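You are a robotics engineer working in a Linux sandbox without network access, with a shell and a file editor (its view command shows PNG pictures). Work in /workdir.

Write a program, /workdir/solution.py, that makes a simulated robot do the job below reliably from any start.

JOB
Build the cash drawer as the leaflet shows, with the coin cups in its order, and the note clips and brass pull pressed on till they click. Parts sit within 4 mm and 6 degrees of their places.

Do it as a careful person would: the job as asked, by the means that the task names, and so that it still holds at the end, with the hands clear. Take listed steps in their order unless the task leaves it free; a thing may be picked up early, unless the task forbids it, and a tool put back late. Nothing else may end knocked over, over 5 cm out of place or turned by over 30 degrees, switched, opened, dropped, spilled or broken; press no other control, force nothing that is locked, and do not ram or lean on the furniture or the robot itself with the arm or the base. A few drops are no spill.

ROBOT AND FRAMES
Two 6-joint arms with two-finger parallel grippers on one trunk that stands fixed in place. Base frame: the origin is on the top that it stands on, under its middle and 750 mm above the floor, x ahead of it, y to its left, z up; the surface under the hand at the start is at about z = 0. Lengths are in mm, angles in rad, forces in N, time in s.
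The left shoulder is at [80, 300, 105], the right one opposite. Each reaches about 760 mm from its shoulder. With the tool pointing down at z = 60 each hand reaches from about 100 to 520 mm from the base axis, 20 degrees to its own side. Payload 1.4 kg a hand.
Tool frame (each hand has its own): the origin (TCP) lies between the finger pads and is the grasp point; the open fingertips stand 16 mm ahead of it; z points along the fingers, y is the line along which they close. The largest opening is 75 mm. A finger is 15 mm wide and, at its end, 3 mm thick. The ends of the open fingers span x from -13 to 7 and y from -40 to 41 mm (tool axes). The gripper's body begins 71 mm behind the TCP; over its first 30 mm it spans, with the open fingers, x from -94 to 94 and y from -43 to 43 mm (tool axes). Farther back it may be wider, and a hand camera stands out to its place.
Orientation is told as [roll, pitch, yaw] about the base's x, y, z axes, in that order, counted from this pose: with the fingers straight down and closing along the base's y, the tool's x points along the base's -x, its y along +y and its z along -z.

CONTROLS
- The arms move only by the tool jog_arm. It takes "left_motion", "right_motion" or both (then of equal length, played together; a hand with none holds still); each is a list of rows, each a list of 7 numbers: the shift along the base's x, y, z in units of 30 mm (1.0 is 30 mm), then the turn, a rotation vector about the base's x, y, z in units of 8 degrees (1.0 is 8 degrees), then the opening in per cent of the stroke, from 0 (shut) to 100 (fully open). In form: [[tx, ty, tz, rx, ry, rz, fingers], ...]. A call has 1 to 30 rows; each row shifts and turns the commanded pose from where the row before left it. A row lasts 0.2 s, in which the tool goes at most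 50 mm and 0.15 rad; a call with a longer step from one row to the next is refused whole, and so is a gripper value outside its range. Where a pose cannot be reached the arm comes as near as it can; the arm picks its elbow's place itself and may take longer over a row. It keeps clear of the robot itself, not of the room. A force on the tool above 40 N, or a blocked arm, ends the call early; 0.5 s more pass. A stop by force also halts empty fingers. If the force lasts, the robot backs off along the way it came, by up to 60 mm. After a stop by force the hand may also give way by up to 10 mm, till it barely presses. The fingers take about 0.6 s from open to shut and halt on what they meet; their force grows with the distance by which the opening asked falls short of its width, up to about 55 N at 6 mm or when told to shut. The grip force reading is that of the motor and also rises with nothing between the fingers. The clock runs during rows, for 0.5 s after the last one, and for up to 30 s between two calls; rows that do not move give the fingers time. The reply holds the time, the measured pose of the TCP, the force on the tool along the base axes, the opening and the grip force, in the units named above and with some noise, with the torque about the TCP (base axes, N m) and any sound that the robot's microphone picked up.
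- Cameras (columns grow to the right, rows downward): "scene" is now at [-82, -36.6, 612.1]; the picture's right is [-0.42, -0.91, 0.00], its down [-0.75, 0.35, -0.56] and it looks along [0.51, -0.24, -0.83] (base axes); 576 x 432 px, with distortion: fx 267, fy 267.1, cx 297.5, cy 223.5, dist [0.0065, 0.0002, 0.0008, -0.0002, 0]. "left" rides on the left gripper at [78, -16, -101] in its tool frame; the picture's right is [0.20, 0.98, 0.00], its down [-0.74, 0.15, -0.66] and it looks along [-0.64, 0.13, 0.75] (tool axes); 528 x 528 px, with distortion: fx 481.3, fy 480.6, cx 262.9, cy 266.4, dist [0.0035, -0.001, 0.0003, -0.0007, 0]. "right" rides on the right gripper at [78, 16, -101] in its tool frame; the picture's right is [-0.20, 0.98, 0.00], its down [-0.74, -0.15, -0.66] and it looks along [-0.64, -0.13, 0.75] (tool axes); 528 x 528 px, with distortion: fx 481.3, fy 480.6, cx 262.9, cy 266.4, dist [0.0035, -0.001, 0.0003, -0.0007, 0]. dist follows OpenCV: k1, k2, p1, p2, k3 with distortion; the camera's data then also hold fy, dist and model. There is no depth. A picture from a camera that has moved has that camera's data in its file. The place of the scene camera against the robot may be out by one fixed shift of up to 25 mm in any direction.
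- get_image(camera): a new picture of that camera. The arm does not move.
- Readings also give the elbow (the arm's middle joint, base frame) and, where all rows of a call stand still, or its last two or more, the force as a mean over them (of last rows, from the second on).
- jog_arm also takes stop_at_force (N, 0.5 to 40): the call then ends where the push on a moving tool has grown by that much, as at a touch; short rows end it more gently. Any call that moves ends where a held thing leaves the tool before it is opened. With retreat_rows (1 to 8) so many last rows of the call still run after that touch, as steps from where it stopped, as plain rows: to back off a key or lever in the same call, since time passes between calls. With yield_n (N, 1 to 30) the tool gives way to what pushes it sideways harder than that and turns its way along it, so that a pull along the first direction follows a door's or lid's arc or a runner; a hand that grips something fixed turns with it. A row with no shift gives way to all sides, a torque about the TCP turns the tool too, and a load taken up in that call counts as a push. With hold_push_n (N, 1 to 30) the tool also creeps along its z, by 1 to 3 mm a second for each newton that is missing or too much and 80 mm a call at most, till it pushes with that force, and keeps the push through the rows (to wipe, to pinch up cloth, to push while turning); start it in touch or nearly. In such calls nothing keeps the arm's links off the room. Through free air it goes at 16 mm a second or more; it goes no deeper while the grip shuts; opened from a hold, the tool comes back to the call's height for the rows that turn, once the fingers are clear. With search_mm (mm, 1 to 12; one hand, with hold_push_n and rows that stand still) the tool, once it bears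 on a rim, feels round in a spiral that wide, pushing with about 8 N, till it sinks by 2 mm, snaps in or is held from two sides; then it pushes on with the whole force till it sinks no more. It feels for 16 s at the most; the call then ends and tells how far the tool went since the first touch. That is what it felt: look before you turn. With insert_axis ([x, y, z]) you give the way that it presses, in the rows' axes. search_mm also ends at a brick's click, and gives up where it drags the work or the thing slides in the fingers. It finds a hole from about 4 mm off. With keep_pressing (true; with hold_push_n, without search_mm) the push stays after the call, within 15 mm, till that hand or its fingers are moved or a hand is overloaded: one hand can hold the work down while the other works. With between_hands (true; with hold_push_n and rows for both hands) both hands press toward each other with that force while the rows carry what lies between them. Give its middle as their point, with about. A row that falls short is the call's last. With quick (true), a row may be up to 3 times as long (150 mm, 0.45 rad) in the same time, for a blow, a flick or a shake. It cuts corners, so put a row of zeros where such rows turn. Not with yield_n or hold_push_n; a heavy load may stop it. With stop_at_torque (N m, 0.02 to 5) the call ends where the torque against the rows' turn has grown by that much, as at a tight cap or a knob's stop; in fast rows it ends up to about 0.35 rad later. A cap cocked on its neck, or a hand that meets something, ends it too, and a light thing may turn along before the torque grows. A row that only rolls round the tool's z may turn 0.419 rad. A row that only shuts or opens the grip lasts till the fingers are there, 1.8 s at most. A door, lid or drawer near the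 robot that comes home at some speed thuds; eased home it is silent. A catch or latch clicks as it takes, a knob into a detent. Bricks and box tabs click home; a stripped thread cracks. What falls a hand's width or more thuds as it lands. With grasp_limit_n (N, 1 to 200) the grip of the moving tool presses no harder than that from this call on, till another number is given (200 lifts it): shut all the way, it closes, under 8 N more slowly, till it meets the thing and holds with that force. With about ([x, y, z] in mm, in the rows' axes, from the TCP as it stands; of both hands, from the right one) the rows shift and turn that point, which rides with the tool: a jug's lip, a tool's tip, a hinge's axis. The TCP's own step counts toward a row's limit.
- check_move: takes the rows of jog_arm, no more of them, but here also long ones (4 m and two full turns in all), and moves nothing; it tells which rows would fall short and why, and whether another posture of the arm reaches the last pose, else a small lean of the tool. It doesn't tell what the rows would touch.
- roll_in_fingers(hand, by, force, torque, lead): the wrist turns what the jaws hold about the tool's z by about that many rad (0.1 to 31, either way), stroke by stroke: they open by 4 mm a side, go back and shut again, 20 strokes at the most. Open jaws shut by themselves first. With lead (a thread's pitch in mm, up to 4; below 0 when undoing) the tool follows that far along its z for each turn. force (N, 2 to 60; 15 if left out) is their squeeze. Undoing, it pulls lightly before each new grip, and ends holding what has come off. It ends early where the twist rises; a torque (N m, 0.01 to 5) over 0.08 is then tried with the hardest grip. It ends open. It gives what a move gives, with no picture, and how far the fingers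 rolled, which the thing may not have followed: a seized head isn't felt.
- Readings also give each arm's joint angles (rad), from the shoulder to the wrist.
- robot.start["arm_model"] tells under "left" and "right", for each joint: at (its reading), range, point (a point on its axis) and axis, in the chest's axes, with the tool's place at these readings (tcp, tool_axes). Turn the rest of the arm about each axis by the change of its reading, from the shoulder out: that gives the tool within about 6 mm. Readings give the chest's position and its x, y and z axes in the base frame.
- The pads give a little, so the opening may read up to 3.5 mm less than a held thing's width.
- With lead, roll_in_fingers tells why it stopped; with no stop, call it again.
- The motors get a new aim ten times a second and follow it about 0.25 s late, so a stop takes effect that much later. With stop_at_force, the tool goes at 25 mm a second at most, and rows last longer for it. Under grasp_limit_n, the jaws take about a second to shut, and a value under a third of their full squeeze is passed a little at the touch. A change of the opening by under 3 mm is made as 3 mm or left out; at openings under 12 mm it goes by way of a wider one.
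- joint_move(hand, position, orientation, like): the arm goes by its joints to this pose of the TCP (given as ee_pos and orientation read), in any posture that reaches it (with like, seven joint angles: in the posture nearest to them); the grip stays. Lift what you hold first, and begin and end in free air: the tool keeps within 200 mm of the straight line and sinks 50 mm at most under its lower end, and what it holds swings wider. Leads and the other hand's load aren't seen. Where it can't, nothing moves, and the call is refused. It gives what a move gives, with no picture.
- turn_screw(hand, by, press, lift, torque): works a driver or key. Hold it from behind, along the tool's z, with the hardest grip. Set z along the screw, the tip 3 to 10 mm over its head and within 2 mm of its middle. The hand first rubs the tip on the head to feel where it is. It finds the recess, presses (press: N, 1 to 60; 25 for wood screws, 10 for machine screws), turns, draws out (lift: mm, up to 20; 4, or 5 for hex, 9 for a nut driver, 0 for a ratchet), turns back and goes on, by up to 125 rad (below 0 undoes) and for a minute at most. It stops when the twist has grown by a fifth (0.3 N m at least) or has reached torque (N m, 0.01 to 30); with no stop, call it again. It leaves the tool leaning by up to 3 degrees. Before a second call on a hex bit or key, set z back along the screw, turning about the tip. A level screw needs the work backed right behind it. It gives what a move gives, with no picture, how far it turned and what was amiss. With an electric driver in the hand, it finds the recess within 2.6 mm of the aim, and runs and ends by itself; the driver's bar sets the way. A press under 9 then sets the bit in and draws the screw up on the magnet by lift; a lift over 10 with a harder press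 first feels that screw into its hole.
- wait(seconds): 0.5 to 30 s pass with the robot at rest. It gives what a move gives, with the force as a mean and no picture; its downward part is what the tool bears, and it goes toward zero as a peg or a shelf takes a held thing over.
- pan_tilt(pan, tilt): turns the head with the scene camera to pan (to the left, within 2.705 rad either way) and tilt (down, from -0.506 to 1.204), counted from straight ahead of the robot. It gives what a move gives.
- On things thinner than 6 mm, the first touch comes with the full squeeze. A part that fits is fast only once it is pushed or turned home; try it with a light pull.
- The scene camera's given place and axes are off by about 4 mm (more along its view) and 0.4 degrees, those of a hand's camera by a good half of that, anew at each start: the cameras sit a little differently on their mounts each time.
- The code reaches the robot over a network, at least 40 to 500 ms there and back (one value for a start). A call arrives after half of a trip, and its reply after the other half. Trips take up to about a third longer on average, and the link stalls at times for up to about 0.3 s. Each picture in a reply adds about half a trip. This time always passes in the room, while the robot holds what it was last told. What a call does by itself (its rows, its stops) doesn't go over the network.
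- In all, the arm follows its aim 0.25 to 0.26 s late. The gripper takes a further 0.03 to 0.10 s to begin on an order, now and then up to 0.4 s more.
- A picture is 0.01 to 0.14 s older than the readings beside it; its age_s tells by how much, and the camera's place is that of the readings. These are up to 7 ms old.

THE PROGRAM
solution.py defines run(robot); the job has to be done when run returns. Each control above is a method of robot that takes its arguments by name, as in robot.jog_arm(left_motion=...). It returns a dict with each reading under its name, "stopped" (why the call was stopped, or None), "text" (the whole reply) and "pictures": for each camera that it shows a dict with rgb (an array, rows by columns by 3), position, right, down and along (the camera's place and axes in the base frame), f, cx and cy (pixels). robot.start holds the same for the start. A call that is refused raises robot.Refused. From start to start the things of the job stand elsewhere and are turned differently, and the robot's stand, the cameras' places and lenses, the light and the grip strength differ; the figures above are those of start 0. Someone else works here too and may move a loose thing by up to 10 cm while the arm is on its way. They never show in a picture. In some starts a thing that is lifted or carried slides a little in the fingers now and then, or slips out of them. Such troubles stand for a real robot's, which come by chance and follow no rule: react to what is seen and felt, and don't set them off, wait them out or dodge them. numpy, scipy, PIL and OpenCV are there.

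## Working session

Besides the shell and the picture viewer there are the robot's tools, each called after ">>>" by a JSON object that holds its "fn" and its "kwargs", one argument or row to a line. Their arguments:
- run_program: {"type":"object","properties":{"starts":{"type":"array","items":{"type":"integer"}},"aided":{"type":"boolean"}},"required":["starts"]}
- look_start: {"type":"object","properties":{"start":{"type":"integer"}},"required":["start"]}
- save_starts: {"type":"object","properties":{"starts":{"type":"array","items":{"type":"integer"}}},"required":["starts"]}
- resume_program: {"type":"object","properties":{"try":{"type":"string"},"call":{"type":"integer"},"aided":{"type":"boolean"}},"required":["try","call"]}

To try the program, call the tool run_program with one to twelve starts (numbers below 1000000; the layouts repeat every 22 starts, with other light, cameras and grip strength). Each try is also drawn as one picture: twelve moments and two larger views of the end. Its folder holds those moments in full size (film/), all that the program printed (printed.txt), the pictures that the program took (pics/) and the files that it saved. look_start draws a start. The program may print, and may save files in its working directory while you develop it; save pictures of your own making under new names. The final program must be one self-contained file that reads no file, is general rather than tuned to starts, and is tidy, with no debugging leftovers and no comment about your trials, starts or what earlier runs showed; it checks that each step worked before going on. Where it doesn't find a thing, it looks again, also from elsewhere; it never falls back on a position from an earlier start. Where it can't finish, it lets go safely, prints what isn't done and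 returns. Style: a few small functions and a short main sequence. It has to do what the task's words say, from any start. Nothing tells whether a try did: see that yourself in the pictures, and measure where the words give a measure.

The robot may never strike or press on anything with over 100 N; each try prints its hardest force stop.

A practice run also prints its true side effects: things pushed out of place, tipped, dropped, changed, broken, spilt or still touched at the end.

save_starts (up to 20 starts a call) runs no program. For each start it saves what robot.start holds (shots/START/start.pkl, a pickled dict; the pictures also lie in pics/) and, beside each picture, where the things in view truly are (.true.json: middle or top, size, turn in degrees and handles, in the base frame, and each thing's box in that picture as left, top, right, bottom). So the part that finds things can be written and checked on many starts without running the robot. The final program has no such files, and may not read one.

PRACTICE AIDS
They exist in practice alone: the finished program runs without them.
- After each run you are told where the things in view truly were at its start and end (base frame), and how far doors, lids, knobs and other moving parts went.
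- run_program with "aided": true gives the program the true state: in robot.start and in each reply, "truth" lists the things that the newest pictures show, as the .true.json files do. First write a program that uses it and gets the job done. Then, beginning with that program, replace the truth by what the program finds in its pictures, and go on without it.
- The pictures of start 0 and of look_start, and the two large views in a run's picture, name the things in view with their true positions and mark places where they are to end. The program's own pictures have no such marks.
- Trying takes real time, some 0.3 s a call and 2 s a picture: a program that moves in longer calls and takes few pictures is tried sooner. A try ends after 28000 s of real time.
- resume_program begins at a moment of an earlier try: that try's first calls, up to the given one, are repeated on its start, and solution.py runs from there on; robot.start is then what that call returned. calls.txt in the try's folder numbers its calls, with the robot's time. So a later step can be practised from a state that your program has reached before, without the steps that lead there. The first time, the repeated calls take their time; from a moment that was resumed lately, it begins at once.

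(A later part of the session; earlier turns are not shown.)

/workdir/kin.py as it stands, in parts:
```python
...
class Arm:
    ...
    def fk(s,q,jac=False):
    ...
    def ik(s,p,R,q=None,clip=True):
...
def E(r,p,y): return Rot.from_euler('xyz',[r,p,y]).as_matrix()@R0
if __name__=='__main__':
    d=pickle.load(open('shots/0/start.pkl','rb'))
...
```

>>> {"fn": "run_program", "kwargs": {
  "starts": [3]
}}

```text
start 3: the program ran to its end; ended at 98 s after 116 calls; force stops 0; side effects: none; picture: runs/004_start3/film.png
truly, at the start (base frame, mm): notched cross rail middle [346.0, -360.0, 23.0], turned -90.0 degrees; drawer divider middle [270.0, -360.0, 29.0], turned -90.0 degrees; drawer divider middle [308.0, -360.0, 29.0], turned -90.0 degrees; grooved back board middle [388.0, -360.0, 32.0], turned -90.0 degrees; oak drawer front middle [440.0, -360.0, 41.0], turned -90.0 degrees; coin cup middle [323.0, 330.0, 27.0], turned -13.0 degrees; coin cup middle [138.0, 175.0, 27.0], turned 38.0 degrees; coin cup middle [110.0, -30.0, 27.0], turned -17.0 degrees; coin cup middle [201.0, 259.0, 27.0], turned -103.0 degrees; coin cup middle [455.0, 172.0, 27.0], turned 77.0 degrees; coin cup middle [295.0, 215.0, 27.0], turned -43.0 degrees; note clip middle [426.0, 350.0, 34.0], turned -90.0 degrees; note clip middle [426.0, 300.0, 34.0], turned -90.0 degrees; note clip middle [426.0, 250.0, 34.0], turned -90.0 degrees; brass edge pull middle [180.0, 91.0, 9.0], turned 29.0 degrees; yellow plug middle [331.0, 400.0, 7.0], turned -90.0 degrees
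truly, at the end (base frame, mm): notched cross rail middle [346.0, -360.0, 23.0], turned -90.0 degrees; drawer divider middle [270.0, -360.0, 29.0], turned -90.0 degrees; drawer divider middle [308.0, -360.0, 29.0], turned -90.0 degrees; grooved back board middle [388.0, -360.0, 32.0], turned -90.0 degrees; oak drawer front middle [440.0, -360.0, 41.0], turned -90.0 degrees; coin cup middle [323.0, 330.0, 27.0], turned -13.0 degrees; coin cup middle [138.0, 175.0, 27.0], turned 38.0 degrees; coin cup middle [110.0, -30.0, 27.0], turned -17.0 degrees; coin cup middle [201.0, 259.0, 27.0], turned -103.0 degrees; coin cup middle [455.0, 172.0, 27.0], turned 77.0 degrees; coin cup middle [295.0, 215.0, 27.0], turned -43.0 degrees; note clip middle [426.0, 350.0, 34.0], turned -90.0 degrees; note clip middle [426.0, 300.0, 34.0], turned -90.0 degrees; note clip middle [426.0, 250.0, 34.0], turned -90.0 degrees; brass edge pull middle [180.0, 91.0, 9.0], turned 29.0 degrees; cash drawer case middle [339.0, -15.0, 30.0], turned -90.0 degrees
.5, -2.4] 70.0 None
-0.030 [-24 -10 -13 -17 -19 -22] [ 6 20 17 13 11  8] [-0.2, 0.8, -2.2] 70.8 None
-0.035 [-30 -20 -13 -27 -25 -25] [ 5 15 22  8 10 10] [-0.6, 1.1, -2.9] 71.6 None
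-0.040 [-35 -18 -30 -27 -30 -32] [ 5 22 10 13 10  8] [-0.6, 1.0, -1.9] 72.3 None
-0.045 [-38 -22 -28 -34 -32 -34] [ 7 23 17 11 13 11] [0.5, 2.0, -2.1] 73.1 None
-0.050 [-42 -29 -30 -38 -37 -39] [ 8 21 20 12 13 11] [-0.9, 1.0, -2.0] 73.8 None
-0.045 [-42 -29 -32 -39 -35 -39] [ 3 16 13  6 10  6] [0.6, 1.1, -1.0] 74.6 None
-0.040 [-38 -29 -34 -38 -33 -39] [ 2 11  6  2  7  1] [0.8, 0.9, -0.5] 75.3 None
-0.035 [-37 -29 -32 -38 -33 -39] [-2  6  3 -3  2 -4] [1.1, 1.5, 0.4] 76.1 None
-0.030 [-33 -30 -32 -38 -30 -41] [ -3   0  -2  -8   0 -11] [2.7, 0.8, -0.2] 76.8 None
-0.025 [-30 -30 -32 -38 -30 -36] [ -5  -5  -7 -13  -5 -11] [1.9, 1.6, 1.8] 77.6 None
-0.020 [-24 -30 -23 -36 -28 -29] [ -4 -10  -3 -16  -8  -9] [1.3, 1.0, 1.9] 78.3 None
-0.015 [-21 -30 -23 -25 -26 -25] [ -6 -15  -8 -10 -11 -10] [0.2, -1.7, 0.5] 79.2 None
-0.010 [-16 -30 -20 -25 -21 -18] [ -6 -20 -10 -15 -11  -8] [0.5, -1.7, 1.2] 80.0 None
-0.005 [ -9 -22 -14 -17 -16 -16] [ -4 -17  -9 -12 -11 -11] [-0.4, -2.4, 1.2] 80.7 None
-0.000 [ -7 -18 -14  -8 -12 -11] [ -7 -18 -14  -8 -12 -11] [0.3, -2.3, 1.6] 81.5 None
0.005 [  0 -17  -6  -6  -5  -2] [ -5 -22 -11 -11 -10  -7] [-0.2, -1.1, 2.3] 82.2 None
0.010 [  5 -10   1  -3  -2  -1] [ -5 -20  -9 -13 -12 -11] [0.3, -0.8, 2.0] 83.0 None
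0.015 [11 -6  8 -3  5  8] [ -4 -21  -7 -18 -10  -7] [1.1, -1.0, 1.1] 83.7 None
0.020 [14  3 10 10  7  8] [ -6 -17 -10 -10 -13 -12] [0.6, -2.5, 0.9] 84.5 None
0.025 [17  8 15 17 12 15] [ -8 -17 -10  -8 -13 -10] [-0.2, -0.6, 0.5] 85.2 None
0.030 [24 11 21 20 17 18] [ -6 -19  -9 -10 -13 -12] [0.7, -0.9, 1.7] 86.0 None
0.030 [24 11 21 20 19 18] [ -6 -19  -9 -10 -11 -12] [0.4, -1.1, 1.6] 86.7 None
0.030 [24 11 21 20 19 18] [ -6 -19  -9 -10 -11 -12] [-0.1, -1.2, 1.0] 87.4 None
-0.030 [-26 -15  -7 -20 -16 -16] [ 4 15 23 10 14 14] [0.1, 0.3, -2.1] 88.6 None
0.025 [21 10 15 11 10 11] [ -4 -15 -10 -14 -15 -14] [0.7, -1.0, 1.7] 89.7 None
-0.020 [-10   1  -7 -10  -5  -8] [10 21 13 10 15 12] [-0.7, 0.7, -2.2] 91.0 None
0.015 [12  3 -6  6  3  3] [ -3 -12 -21  -9 -12 -12] [1.5, -0.7, 2.0] 92.1 None
-0.010 [-3  6 -7  4 -2  1] [ 7 16  3 14  8 11] [-0.5, 0.1, -0.6] 93.3 None
0.005 [ 2  4 -6  4  2  1] [ -3  -1 -11  -1  -3  -4] [0.4, -1.2, 0.6] 94.0 None
0.000 [ 0  4 -6  4  2 -1] [ 0  4 -6  4  2 -1] [-0.2, -0.3, -0.6] 94.8 None
wait [ 2  4 -6  4  2 -1] [0.2, 0.2, 0.5]
```

```bash
cd /workdir; head -c 5200 runs/004_start3/printed.txt | sed -n '1,2p;10,75p'; python3 - <<'EOF'
import json,glob
for s in range(20):
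    d=json.load(open(f'shots/{s}/pics/000_scene.true.json'))
    for e in d['things']:
        if 'case' in e['name']: print(s,e)
EOF
```

```text
time_s: 1.0
left_ee_pos: [398.5, 294.4, 120.7]
right_ee_pos: [327.0, -201.1, 111.1]
right_orientation: [0.002, 0.03, 0.037]
right_wrist_force: [4.3, 1.5, 1.9]
right_moment: [0.02, 0.07, 0.06]
right_grip_width: 75.0
right_finger_force: 0.2
right_joint angles: [0.309, 0.234, 0.0, 1.623, 1.312, 1.562, 0.271]
right_elbow: [138.1, -275.0, 362.0]
chest position: [0.0, 0.1, 105.1]
chest axes: [[1.0, 0.0, 0.0], [0.0, 1.0, 0.0], [0.0, 0.0, 1.0]]
head pan, tilt: [-0.106, 1.044]
[0.30840441 0.22002691 1.6398326  1.28175284 1.57089761 0.30845996] [ 0.00059559  0.01397309 -0.0168326   0.03024716 -0.00889761 -0.03745996]
0.000 [  1  14 -12  11  -9 -11] [  1  14 -12  11  -9 -11] [4.9, 2.1, 2.2] 1.8 None
0.005 [  3  14  -1  10  -9 -10] [ -2   9  -6   5 -14 -15] [5.5, 1.7, 1.7] 2.5 None
0.010 [ 4 14 -1 10 -4 -6] [ -6   4 -11   0 -14 -16] [3.3, -0.7, 2.1] 3.2 None
0.015 [11 14  8 10  5  4] [ -4  -1  -7  -5 -10 -11] [3.4, -0.1, 0.8] 4.0 None
0.020 [15 14  9 11 10 11] [ -5  -6 -11  -9 -10  -9] [1.9, -0.5, 1.7] 4.7 None
0.025 [20 14 16 13 14 15] [ -5 -11  -9 -12 -11 -10] [1.1, 0.0, 1.3] 5.5 None
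0.030 [25 16 22 18 19 15] [ -5 -14  -8 -12 -11 -15] [0.3, -1.2, 2.5] 6.3 None
0.035 [29 21 25 24 22 25] [ -6 -14 -10 -11 -13 -10] [-0.7, -0.8, 1.7] 7.1 None
0.040 [36 23 30 29 26 29] [ -4 -17 -10 -11 -14 -11] [0.4, -0.5, 2.4] 7.8 None
0.045 [39 28 39 34 29 36] [ -6 -17  -6 -11 -16  -9] [0.4, -1.2, 2.2] 8.6 None
0.050 [45 35 44 37 36 36] [ -5 -15  -6 -13 -14 -14] [0.4, -1.3, 2.3] 9.3 None
0.045 [45 33 44 36 36 38] [  0 -12  -1  -9  -9  -7] [1.2, -0.5, 1.8] 10.1 None
0.040 [43 35 44 36 36 38] [ 3 -5  4 -4 -4 -2] [-1.2, -0.3, 0.2] 10.8 None
0.035 [41 35 44 36 35 38] [6 0 9 1 0 3] [-2.0, -0.4, -1.8] 11.6 None
0.030 [36 35 44 34 33 38] [ 6  5 14  4  3  8] [-1.0, 0.8, -2.0] 12.3 None
0.025 [29 35 39 34 31 36] [ 4 10 14  9  6 11] [-1.9, 1.3, -2.6] 13.0 None
0.020 [25 35 32 30 29 31] [ 5 15 12 10  9 11] [-0.6, 1.3, -2.0] 13.8 None
0.015 [24 31 30 24 26 27] [ 9 16 15  9 11 12] [0.6, 0.8, -2.2] 14.5 None
0.010 [17 30 23 22 24 25] [ 7 20 13 12 14 15] [-0.7, 1.3, -2.5] 15.3 None
0.005 [ 8 24 22 17 16 13] [ 3 19 17 12 11  8] [-0.8, 1.5, -2.3] 16.0 None
0.000 [ 8 19 15 10 12 13] [ 8 19 15 10 12 13] [-0.6, 1.0, -1.6] 16.8 None
-0.005 [ 3 17  9  6 10  6] [ 8 22 14 11 15 11] [-0.5, 1.2, -2.8] 17.5 None
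-0.010 [-6 14  2  3  0  1] [ 4 24 12 13 10 11] [0.2, 1.4, -2.6] 18.3 None
-0.015 [-8  5 -1 -3  0 -4] [ 7 20 14 12 15 11] [-0.6, 1.1, -3.5] 19.0 None
-0.020 [-13   5 -10  -6  -5 -10] [ 7 25 10 14 15 10] [-0.2, 0.4, -2.2] 19.8 None
-0.025 [-18  -7  -8 -15 -11 -17] [ 7 18 17 10 14  8] [0.5, 0.9, -1.7] 20.5 None
-0.030 [-24  -9 -19 -17 -16 -18] [ 6 21 11 13 14 12] [0.9, 1.2, -2.0] 21.4 None
-0.035 [-30 -14 -20 -22 -23 -22] [ 5 21 15 13 12 13] [-0.1, 0.9, -2.2] 22.1 None
-0.040 [-34 -21 -22 -29 -26 -27] [ 6 19 18 11 14 13] [0.2, 1.4, -3.6] 22.9 None
-0.045 [-37 -26 -29 -32 -30 -32] [ 8 19 16 13 15 13] [-0.5, 0.9, -2.9] 23.6 None
-0.050 [-43 -32 -34 -34 -37 -39] [ 7 18 16 16 13 11] [-0.4, 1.0, -2.9] 24.3 None
-0.045 [-43 -32 -36 -36 -35 -41] [ 2 13  9  9 10  4] [-1.8, -0.3, -2.6] 25.1 None
-0.040 [-39 -32 -36 -36 -35 -39] [1 8 4 4 5 1] [2.0, -0.2, 0.0] 25.8 None
-0.035 [-39 -32 -36 -34 -35 -39] [-4  3 -1  1  0 -4] [-0.5, -0.6, 0.1] 26.6 None
-0.030 [-36 -32 -36 -34 -33 -41] [ -6  -2  -6  -4  -3 -11] [0.9, -0.8, 1.6] 27.3 None
-0.025 [-27 -32 -36 -34 -32 -30] [ -2  -7 -11  -9  -7  -5] [1.5, -0.7, 1.1] 28.1 None
-0.020 [-27 -28 -34 -31 -30 -30] [ -7  -8 -14 -11 -10 -10] [0.1, -1.2, 1.3] 28.8 None
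-0.015 [-20 -26 -29 -24 -25 -24] [ -5 -11 -14  -9 -10  -9] [-0.4, -1.1, 1.7] 29.6 None
-0.010 [-17 -23 -24 -22 -23 -22] [ -7 -13 -14 -12 -13 -12] [0.9, -1.5, 2.6] 30.3 None
-0.005 [-10 -14 -24 -13 -18 -15] [ -5  -9 -19  -8 -13 -10] [-0.1, -1.3, 1.3] 31.1 None
-0.000 [ -4 -14 -10 -13  -9  -8] [ -4 -14 -10 -13  -9  -8] [1.1, -0.8, 2.1] 31.8 None
0.005 [ -1  -4 -10  -4  -5  -6] [ -6  -9 -15  -9 -10 -11] [0.4, -0.8, 0.6] 32.8 None
0.010 [ 4 -4  4 -3  0  1] [ -6 -14  -6 -13 -10  -9] [1.2, -0.9, 1.2] 33.5 None
0.015 [ 6 -2  8  1  2  3] [ -9 -17  -7 -14 -13 -12] [1.0, -0.3, 2.1] 34.2 None
0.020 [15  2 15  4  9  6] [ -5 -18  -5 -16 -11 -14] [-0.2, -1.0, 2.0] 35.0 None
0.025 [20  9 18 11 16 17] [ -5 -16  -7 -14  -9  -8] [1.3, -0.6, 2.4] 35.7 None
0.030 [25 12 27 13 21 20] [ -5 -18  -3 -17  -9 -10] [0.1, -0.8, 1.8] 36.5 None
0.030 [25 12 27 13 22 20] [ -5 -18  -3 -17  -8 -10] [1.3, -0.6, 0.6] 37.2 None
0.030 [25 12 29 13 22 20] [ -5 -18  -1 -17  -8 -10] [0.3, -1.3, 2.3] 38.0 None
-0.030 [-25 -18 -13 -17 -11 -17] [ 5 12 17 13 19 13] [-0.7, 0.8, -1.9] 39.1 None
0.025 [17  9 20 15 10  8] [ -8 -16  -5 -10 -15 -17] [0.4, -0.5, 1.9] 40.3 None
-0.020 [-17  -4  -5  -4  -7 -11] [ 3 16 15 16 13  9] [-0.4, 1.2, -1.7] 41.4 None
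0.015 [ 6  0  6  3  2 -3] [ -9 -15  -9 -12 -13 -18] [-0.2, 0.1, 2.6] 42.6 None
-0.010 [-4 -2  4  1 -2 -1] [ 6  8 14 11  8  9] [-0.9, 1.1, -2.5] 43.7 None
12 {'name': 'cash drawer case', 'centre': [339.0, -265.0, 30.0], 'size': [294.0, 223.0, 60.0], 'yaw': -90.0, 'tilt': 0, 'foot_top_z': [0.0, 60.0], 'box': [263, 155, 364, 242]}
13 {'name': 'cash drawer case', 'centre': [339.0, -265.0, 30.0], 'size': [294.0, 223.0, 60.0], 'yaw': -90.0, 'tilt': 0, 'foot_top_z': [0.0, 60.0], 'box': [239, 160, 355, 264]}
```

```bash
cd /workdir; cat > ex.py <<'EOF'
"""exploration helpers"""
from kin import *
import pickle
DEAD=np.array([6,18,12,12,12,11])/1000
CAM={'left':(np.array([78,-16,-101.]),np.array([[0.20,0.98,0],[-0.74,0.15,-0.66],[-0.64,0.13,0.75]]).T),
     'right':(np.array([78,16,-101.]),np.array([[-0.20,0.98,0],[-0.74,-0.15,-0.66],[-0.64,-0.13,0.75]]).T)}
class Hand:
    def __init__(s,robot,h):
        s.robot,s.h=robot,h; s.a=Arm(robot.start['arm_model'][h]); s.g=100
        s.r=robot.start; s.qc=s.q(); s.log=[]
    def q(s): return np.array(s.r[s.h+'_joint angles'])[s.a.idx]
    def path(s,qs,**kw):
        rows=[];p,R=s.a.fk(s.qc)
        for q in qs:
            p1,R1=s.a.fk(q)
            rows.append(list((p1-p)/30)+list(np.degrees(Rot.from_matrix(R1@R.T).as_rotvec())/8)+[s.g]);p,R=p1,R1
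        for i in range(0,len(rows),30):
            s.r=s.robot.jog_arm(**{s.h+'_motion':rows[i:i+30]},**kw)
            if s.r['stopped']: print('STOP',s.r['stopped'])
        s.qc=qs[-1]
    def goq(s,q,step=25):
        p0,R0_=s.a.fk(s.qc);p1,R1=s.a.fk(q)
        n=int(max(1,np.ceil(np.linalg.norm(p1-p0)/step*1.2),np.ceil(np.abs(q-s.qc).sum()/0.13)))
        s.path([s.qc+(q-s.qc)*(i+1)/n for i in range(n)])
    def solve(s,p,R):
        p=np.array(p,float)
        b=s.a.pt[0]; az=np.arctan2(p[1]-b[1],p[0]-b[0])*s.a.ax[0][2]
        best=None
        for q6 in (0,1.2,-1.2):
            q,e=s.a.ik(p,R,np.array([az,0.3,1.5,1.2,1.57,q6]))
            if best is None or e<best[1]-0.1: best=(q,e)
            if e<0.1:break
        return best
    def go(s,p,R):
        q,e=s.solve(p,R)
        if e>1: print('unreachable',s.h,p,e); return False
        s.goq(q); return True
    def lookpose(s,t,az,el,d,roll=0):
        """camera looks at t from azimuth az (direction of view), elevation el"""
        az,el=np.radians([az,el])
        v=np.array([np.cos(az)*np.cos(el),np.sin(az)*np.cos(el),-np.sin(el)])
        R=E(0,0,0); R=Rot.from_euler('y',el-np.radians(58)).as_matrix()@R
        R=Rot.from_euler('z',az).as_matrix()@R
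        R=Rot.from_rotvec(v*np.radians(roll)).as_matrix()@R
        c=np.array(t)-v*d
        return c-R@(CAM[s.h][0]*[1,0.5,1]),R
    def look(s,t,az,el,d,tag='',zmin=85,hop=True):
        p,R=s.lookpose(t,az,el,d)
        tips=[p+R@np.array([0,y,16]) for y in(-41,41)]
        q,e=s.solve(p,R)
        if e>1 or min(x[2] for x in tips)<zmin: print('skip',tag,t,az,el,d,round(e),round(min(x[2] for x in tips))); return
        lo=min((s.a.fk(s.qc+(q-s.qc)*u)[0][2]) for u in np.linspace(0,1,10))
        if lo<zmin+10:
            m=(q+s.qc)/2; m[1]-=0.25; s.goq(m)
        s.goq(q); s.robot.wait(seconds=0.5)
        return s.snap(tag)
    def snap(s,tag=''):
        s.r=s.robot.wait(seconds=0.5)
        r=s.robot.get_image(camera=s.h)
        s.log.append(dict(tag=tag,h=s.h,pic=r['pictures'][s.h],q=s.q(),qc=s.qc.copy(),r={k:v for k,v in s.r.items() if k not in('pictures','text')},truth=r.get('truth')))
        return r['pictures'][s.h]
EOF
cat > solution.py <<'EOF'
import sys; sys.path.insert(0,'/workdir')
from ex import *
def run(robot):
    R=Hand(robot,'right');L=Hand(robot,'left')
    cx,cy=339,-15
    R.go([330,-250,150],E(0,0,0))
    for t,az,el,d in [
      ([388,-360,40],0,50,280),([388,-280,40],0,50,220),([388,-440,40],0,50,220),([300,-360,30],0,50,220),([300,-290,30],0,50,210),([300,-430,30],0,50,210),
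      ([350,-300,30],-90,60,230),([350,-380,30],-90,85,290),([350,-300,30],90,60,230),([400,-260,40],-100,40,240),([440,-260,40],-115,40,230),([440,-440,40],110,40,230),
      ([270,-300,30],-45,45,220),([280,-400,30],45,40,240),
      ([cx,cy,20],40,55,400),([cx,cy,20],90,75,380),([cx,cy-140,30],-70,60,260),([cx+95,cy-140,40],-70,55,200),([cx-40,cy-140,40],-70,55,200),([cx-105,cy-140,40],-70,55,200),
      ([cx+95,cy-140,55],90,85,180),([cx-40,cy-140,55],90,85,180),([cx-105,cy-140,55],90,85,180),([cx-110,cy-140,30],0,50,220),
      ([cx+95,cy+140,40],90,55,210),([cx-40,cy+140,40],90,55,210),([cx-105,cy+140,40],90,55,210),([cx-110,cy,10],50,50,240)]:
        R.look(t,az,el,d,'r')
    R.go([330,-300,150],E(0,0,0))
    L.go([330,300,150],E(0,0,0))
    for t,az,el,d in [
      ([426,300,30],0,50,230),([426,300,30],0,30,280),([426,350,40],-90,50,200),([426,350,30],-90,30,260),([426,250,40],90,50,200),([426,250,30],90,25,280),([440,300,60],-90,85,180),
      ([409,193,10],0,50,230),([409,193,10],-90,60,230),([409,193,10],-90,85,230),
      ([180,91,9],-60,50,210),([180,91,9],-150,50,210),([180,91,9],-10,50,210),([180,91,9],30,60,210),([180,91,9],-150,80,210),([180,91,9],-150,30,290),([180,91,9],30,35,290),
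      ([201,259,27],-13,50,210),([201,259,27],77,50,210),([201,259,27],-103,50,210),([201,259,27],-103,85,210),([295,215,27],47,45,210),([323,330,27],77,45,210),([323,330,27],-13,35,250),
      ]:
        L.look(t,az,el,d,'l',zmin=75)
    pickle.dump((R.log+L.log,robot.start),open('log.pkl','wb'))
EOF
```

```text
(no output)
```

>>> {"fn": "run_program", "kwargs": {
  "starts": [3],
  "aided": true
}}

```text
start 3: the program ran to its end; ended at 222 s after 139 calls; force stops 0; side effects: none; picture: runs/005_start3/film.png
truly, at the start (base frame, mm): notched cross rail middle [346.0, -360.0, 23.0], turned -90.0 degrees; drawer divider middle [270.0, -360.0, 29.0], turned -90.0 degrees; drawer divider middle [308.0, -360.0, 29.0], turned -90.0 degrees; grooved back board middle [388.0, -360.0, 32.0], turned -90.0 degrees; oak drawer front middle [440.0, -360.0, 41.0], turned -90.0 degrees; coin cup middle [323.0, 330.0, 27.0], turned -13.0 degrees; coin cup middle [138.0, 175.0, 27.0], turned 38.0 degrees; coin cup middle [110.0, -30.0, 27.0], turned -17.0 degrees; coin cup middle [201.0, 259.0, 27.0], turned -103.0 degrees; coin cup middle [455.0, 172.0, 27.0], turned 77.0 degrees; coin cup middle [295.0, 215.0, 27.0], turned -43.0 degrees; note clip middle [426.0, 350.0, 34.0], turned -90.0 degrees; note clip middle [426.0, 300.0, 34.0], turned -90.0 degrees; note clip middle [426.0, 250.0, 34.0], turned -90.0 degrees; brass edge pull middle [180.0, 91.0, 9.0], turned 29.0 degrees; yellow plug middle [331.0, 400.0, 7.0], turned -90.0 degrees
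truly, at the end (base frame, mm): notched cross rail middle [346.0, -360.0, 23.0], turned -90.0 degrees; drawer divider middle [270.0, -360.0, 29.0], turned -90.0 degrees; drawer divider middle [308.0, -360.0, 29.0], turned -90.0 degrees; grooved back board middle [388.0, -360.0, 32.0], turned -90.0 degrees; oak drawer front middle [440.0, -360.0, 41.0], turned -90.0 degrees; coin cup middle [323.0, 330.0, 27.0], turned -13.0 degrees; coin cup middle [138.0, 175.0, 27.0], turned 38.0 degrees; coin cup middle [110.0, -30.0, 27.0], turned -17.0 degrees; coin cup middle [201.0, 259.0, 27.0], turned -103.0 degrees; coin cup middle [455.0, 172.0, 27.0], turned 77.0 degrees; coin cup middle [315.0, 192.0, 27.0], turned -44.0 degrees; note clip middle [426.0, 350.0, 34.0], turned -90.0 degrees; note clip middle [426.0, 300.0, 34.0], turned -90.0 degrees; note clip middle [426.0, 250.0, 34.0], turned -90.0 degrees; brass edge pull middle [180.0, 91.0, 9.0], turned 29.0 degrees; yellow lead middle [254.0, 440.0, 3.0]
skip r [350, -380, 30] -90 85 290 81 179
skip r [400, -260, 40] -100 40 240 16 107
skip r [440, -260, 40] -115 40 230 83 101
skip r [440, -440, 40] 110 40 230 182 101
skip r [339, -15, 20] 40 55 400 113 235
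skip r [339, -15, 20] 90 75 380 210 252
skip r [434, -155, 55] 90 85 180 128 95
skip r [299, -155, 55] 90 85 180 6 95
skip r [434, 125, 40] 90 55 210 63 99
skip r [299, 125, 40] 90 55 210 43 99
skip r [234, 125, 40] 90 55 210 18 99
skip l [426, 350, 30] -90 30 260 70 93
skip l [426, 250, 30] 90 25 280 122 93
skip l [409, 193, 10] -90 85 230 26 99
skip l [180, 91, 9] -60 50 210 0 65
skip l [180, 91, 9] -150 50 210 0 65
skip l [180, 91, 9] -10 50 210 0 65
skip l [180, 91, 9] 30 60 210 0 71
skip l [180, 91, 9] -150 30 290 36 87
skip l [180, 91, 9] 30 35 290 26 98
```

```bash
cd /workdir; cat > mont.py <<'EOF'
import sys,pickle,cv2,numpy as np
def mont(ims,out,cols=4,labels=None,scale=1):
    ims=[cv2.resize(i,None,fx=scale,fy=scale,interpolation=cv2.INTER_CUBIC if scale>1 else cv2.INTER_AREA) if scale!=1 else i for i in ims]
    h=max(i.shape[0] for i in ims);w=max(i.shape[1] for i in ims)
    rows=(len(ims)+cols-1)//cols
    W=np.zeros((rows*h,min(cols,len(ims))*w,3),np.uint8)
    for k,i in enumerate(ims):
        i=np.ascontiguousarray(i)
        if labels: cv2.putText(i,str(labels[k]),(5,22),0,0.7,(255,255,0),2)
        W[(k//cols)*h:(k//cols)*h+i.shape[0],(k%cols)*w:(k%cols)*w+i.shape[1]]=i
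    cv2.imwrite(out,W[:,:,::-1])
if __name__=='__main__':
    log,_=pickle.load(open(sys.argv[1],'rb'))
    ids=eval(sys.argv[2]); ids=[i for i in ids if i<len(log)]
    mont([log[i]['pic']['rgb'][::-1,::-1] for i in ids],'tmp/a.png',cols=int(sys.argv[3]) if len(sys.argv)>3 else 4,labels=ids,scale=float(sys.argv[4]) if len(sys.argv)>4 else 1)
    print(len(log))
EOF
python3 mont.py runs/005_start3/log.pkl "range(0,9)" 3 ; cp tmp/a.png tmp/b.png;  python3 mont.py runs/005_start3/log.pkl "range(9,18)" 3;  cp tmp/a.png tmp/c.png; python3 mont.py runs/005_start3/log.pkl "range(18,34)" 4
```

```text
32
32
32
```

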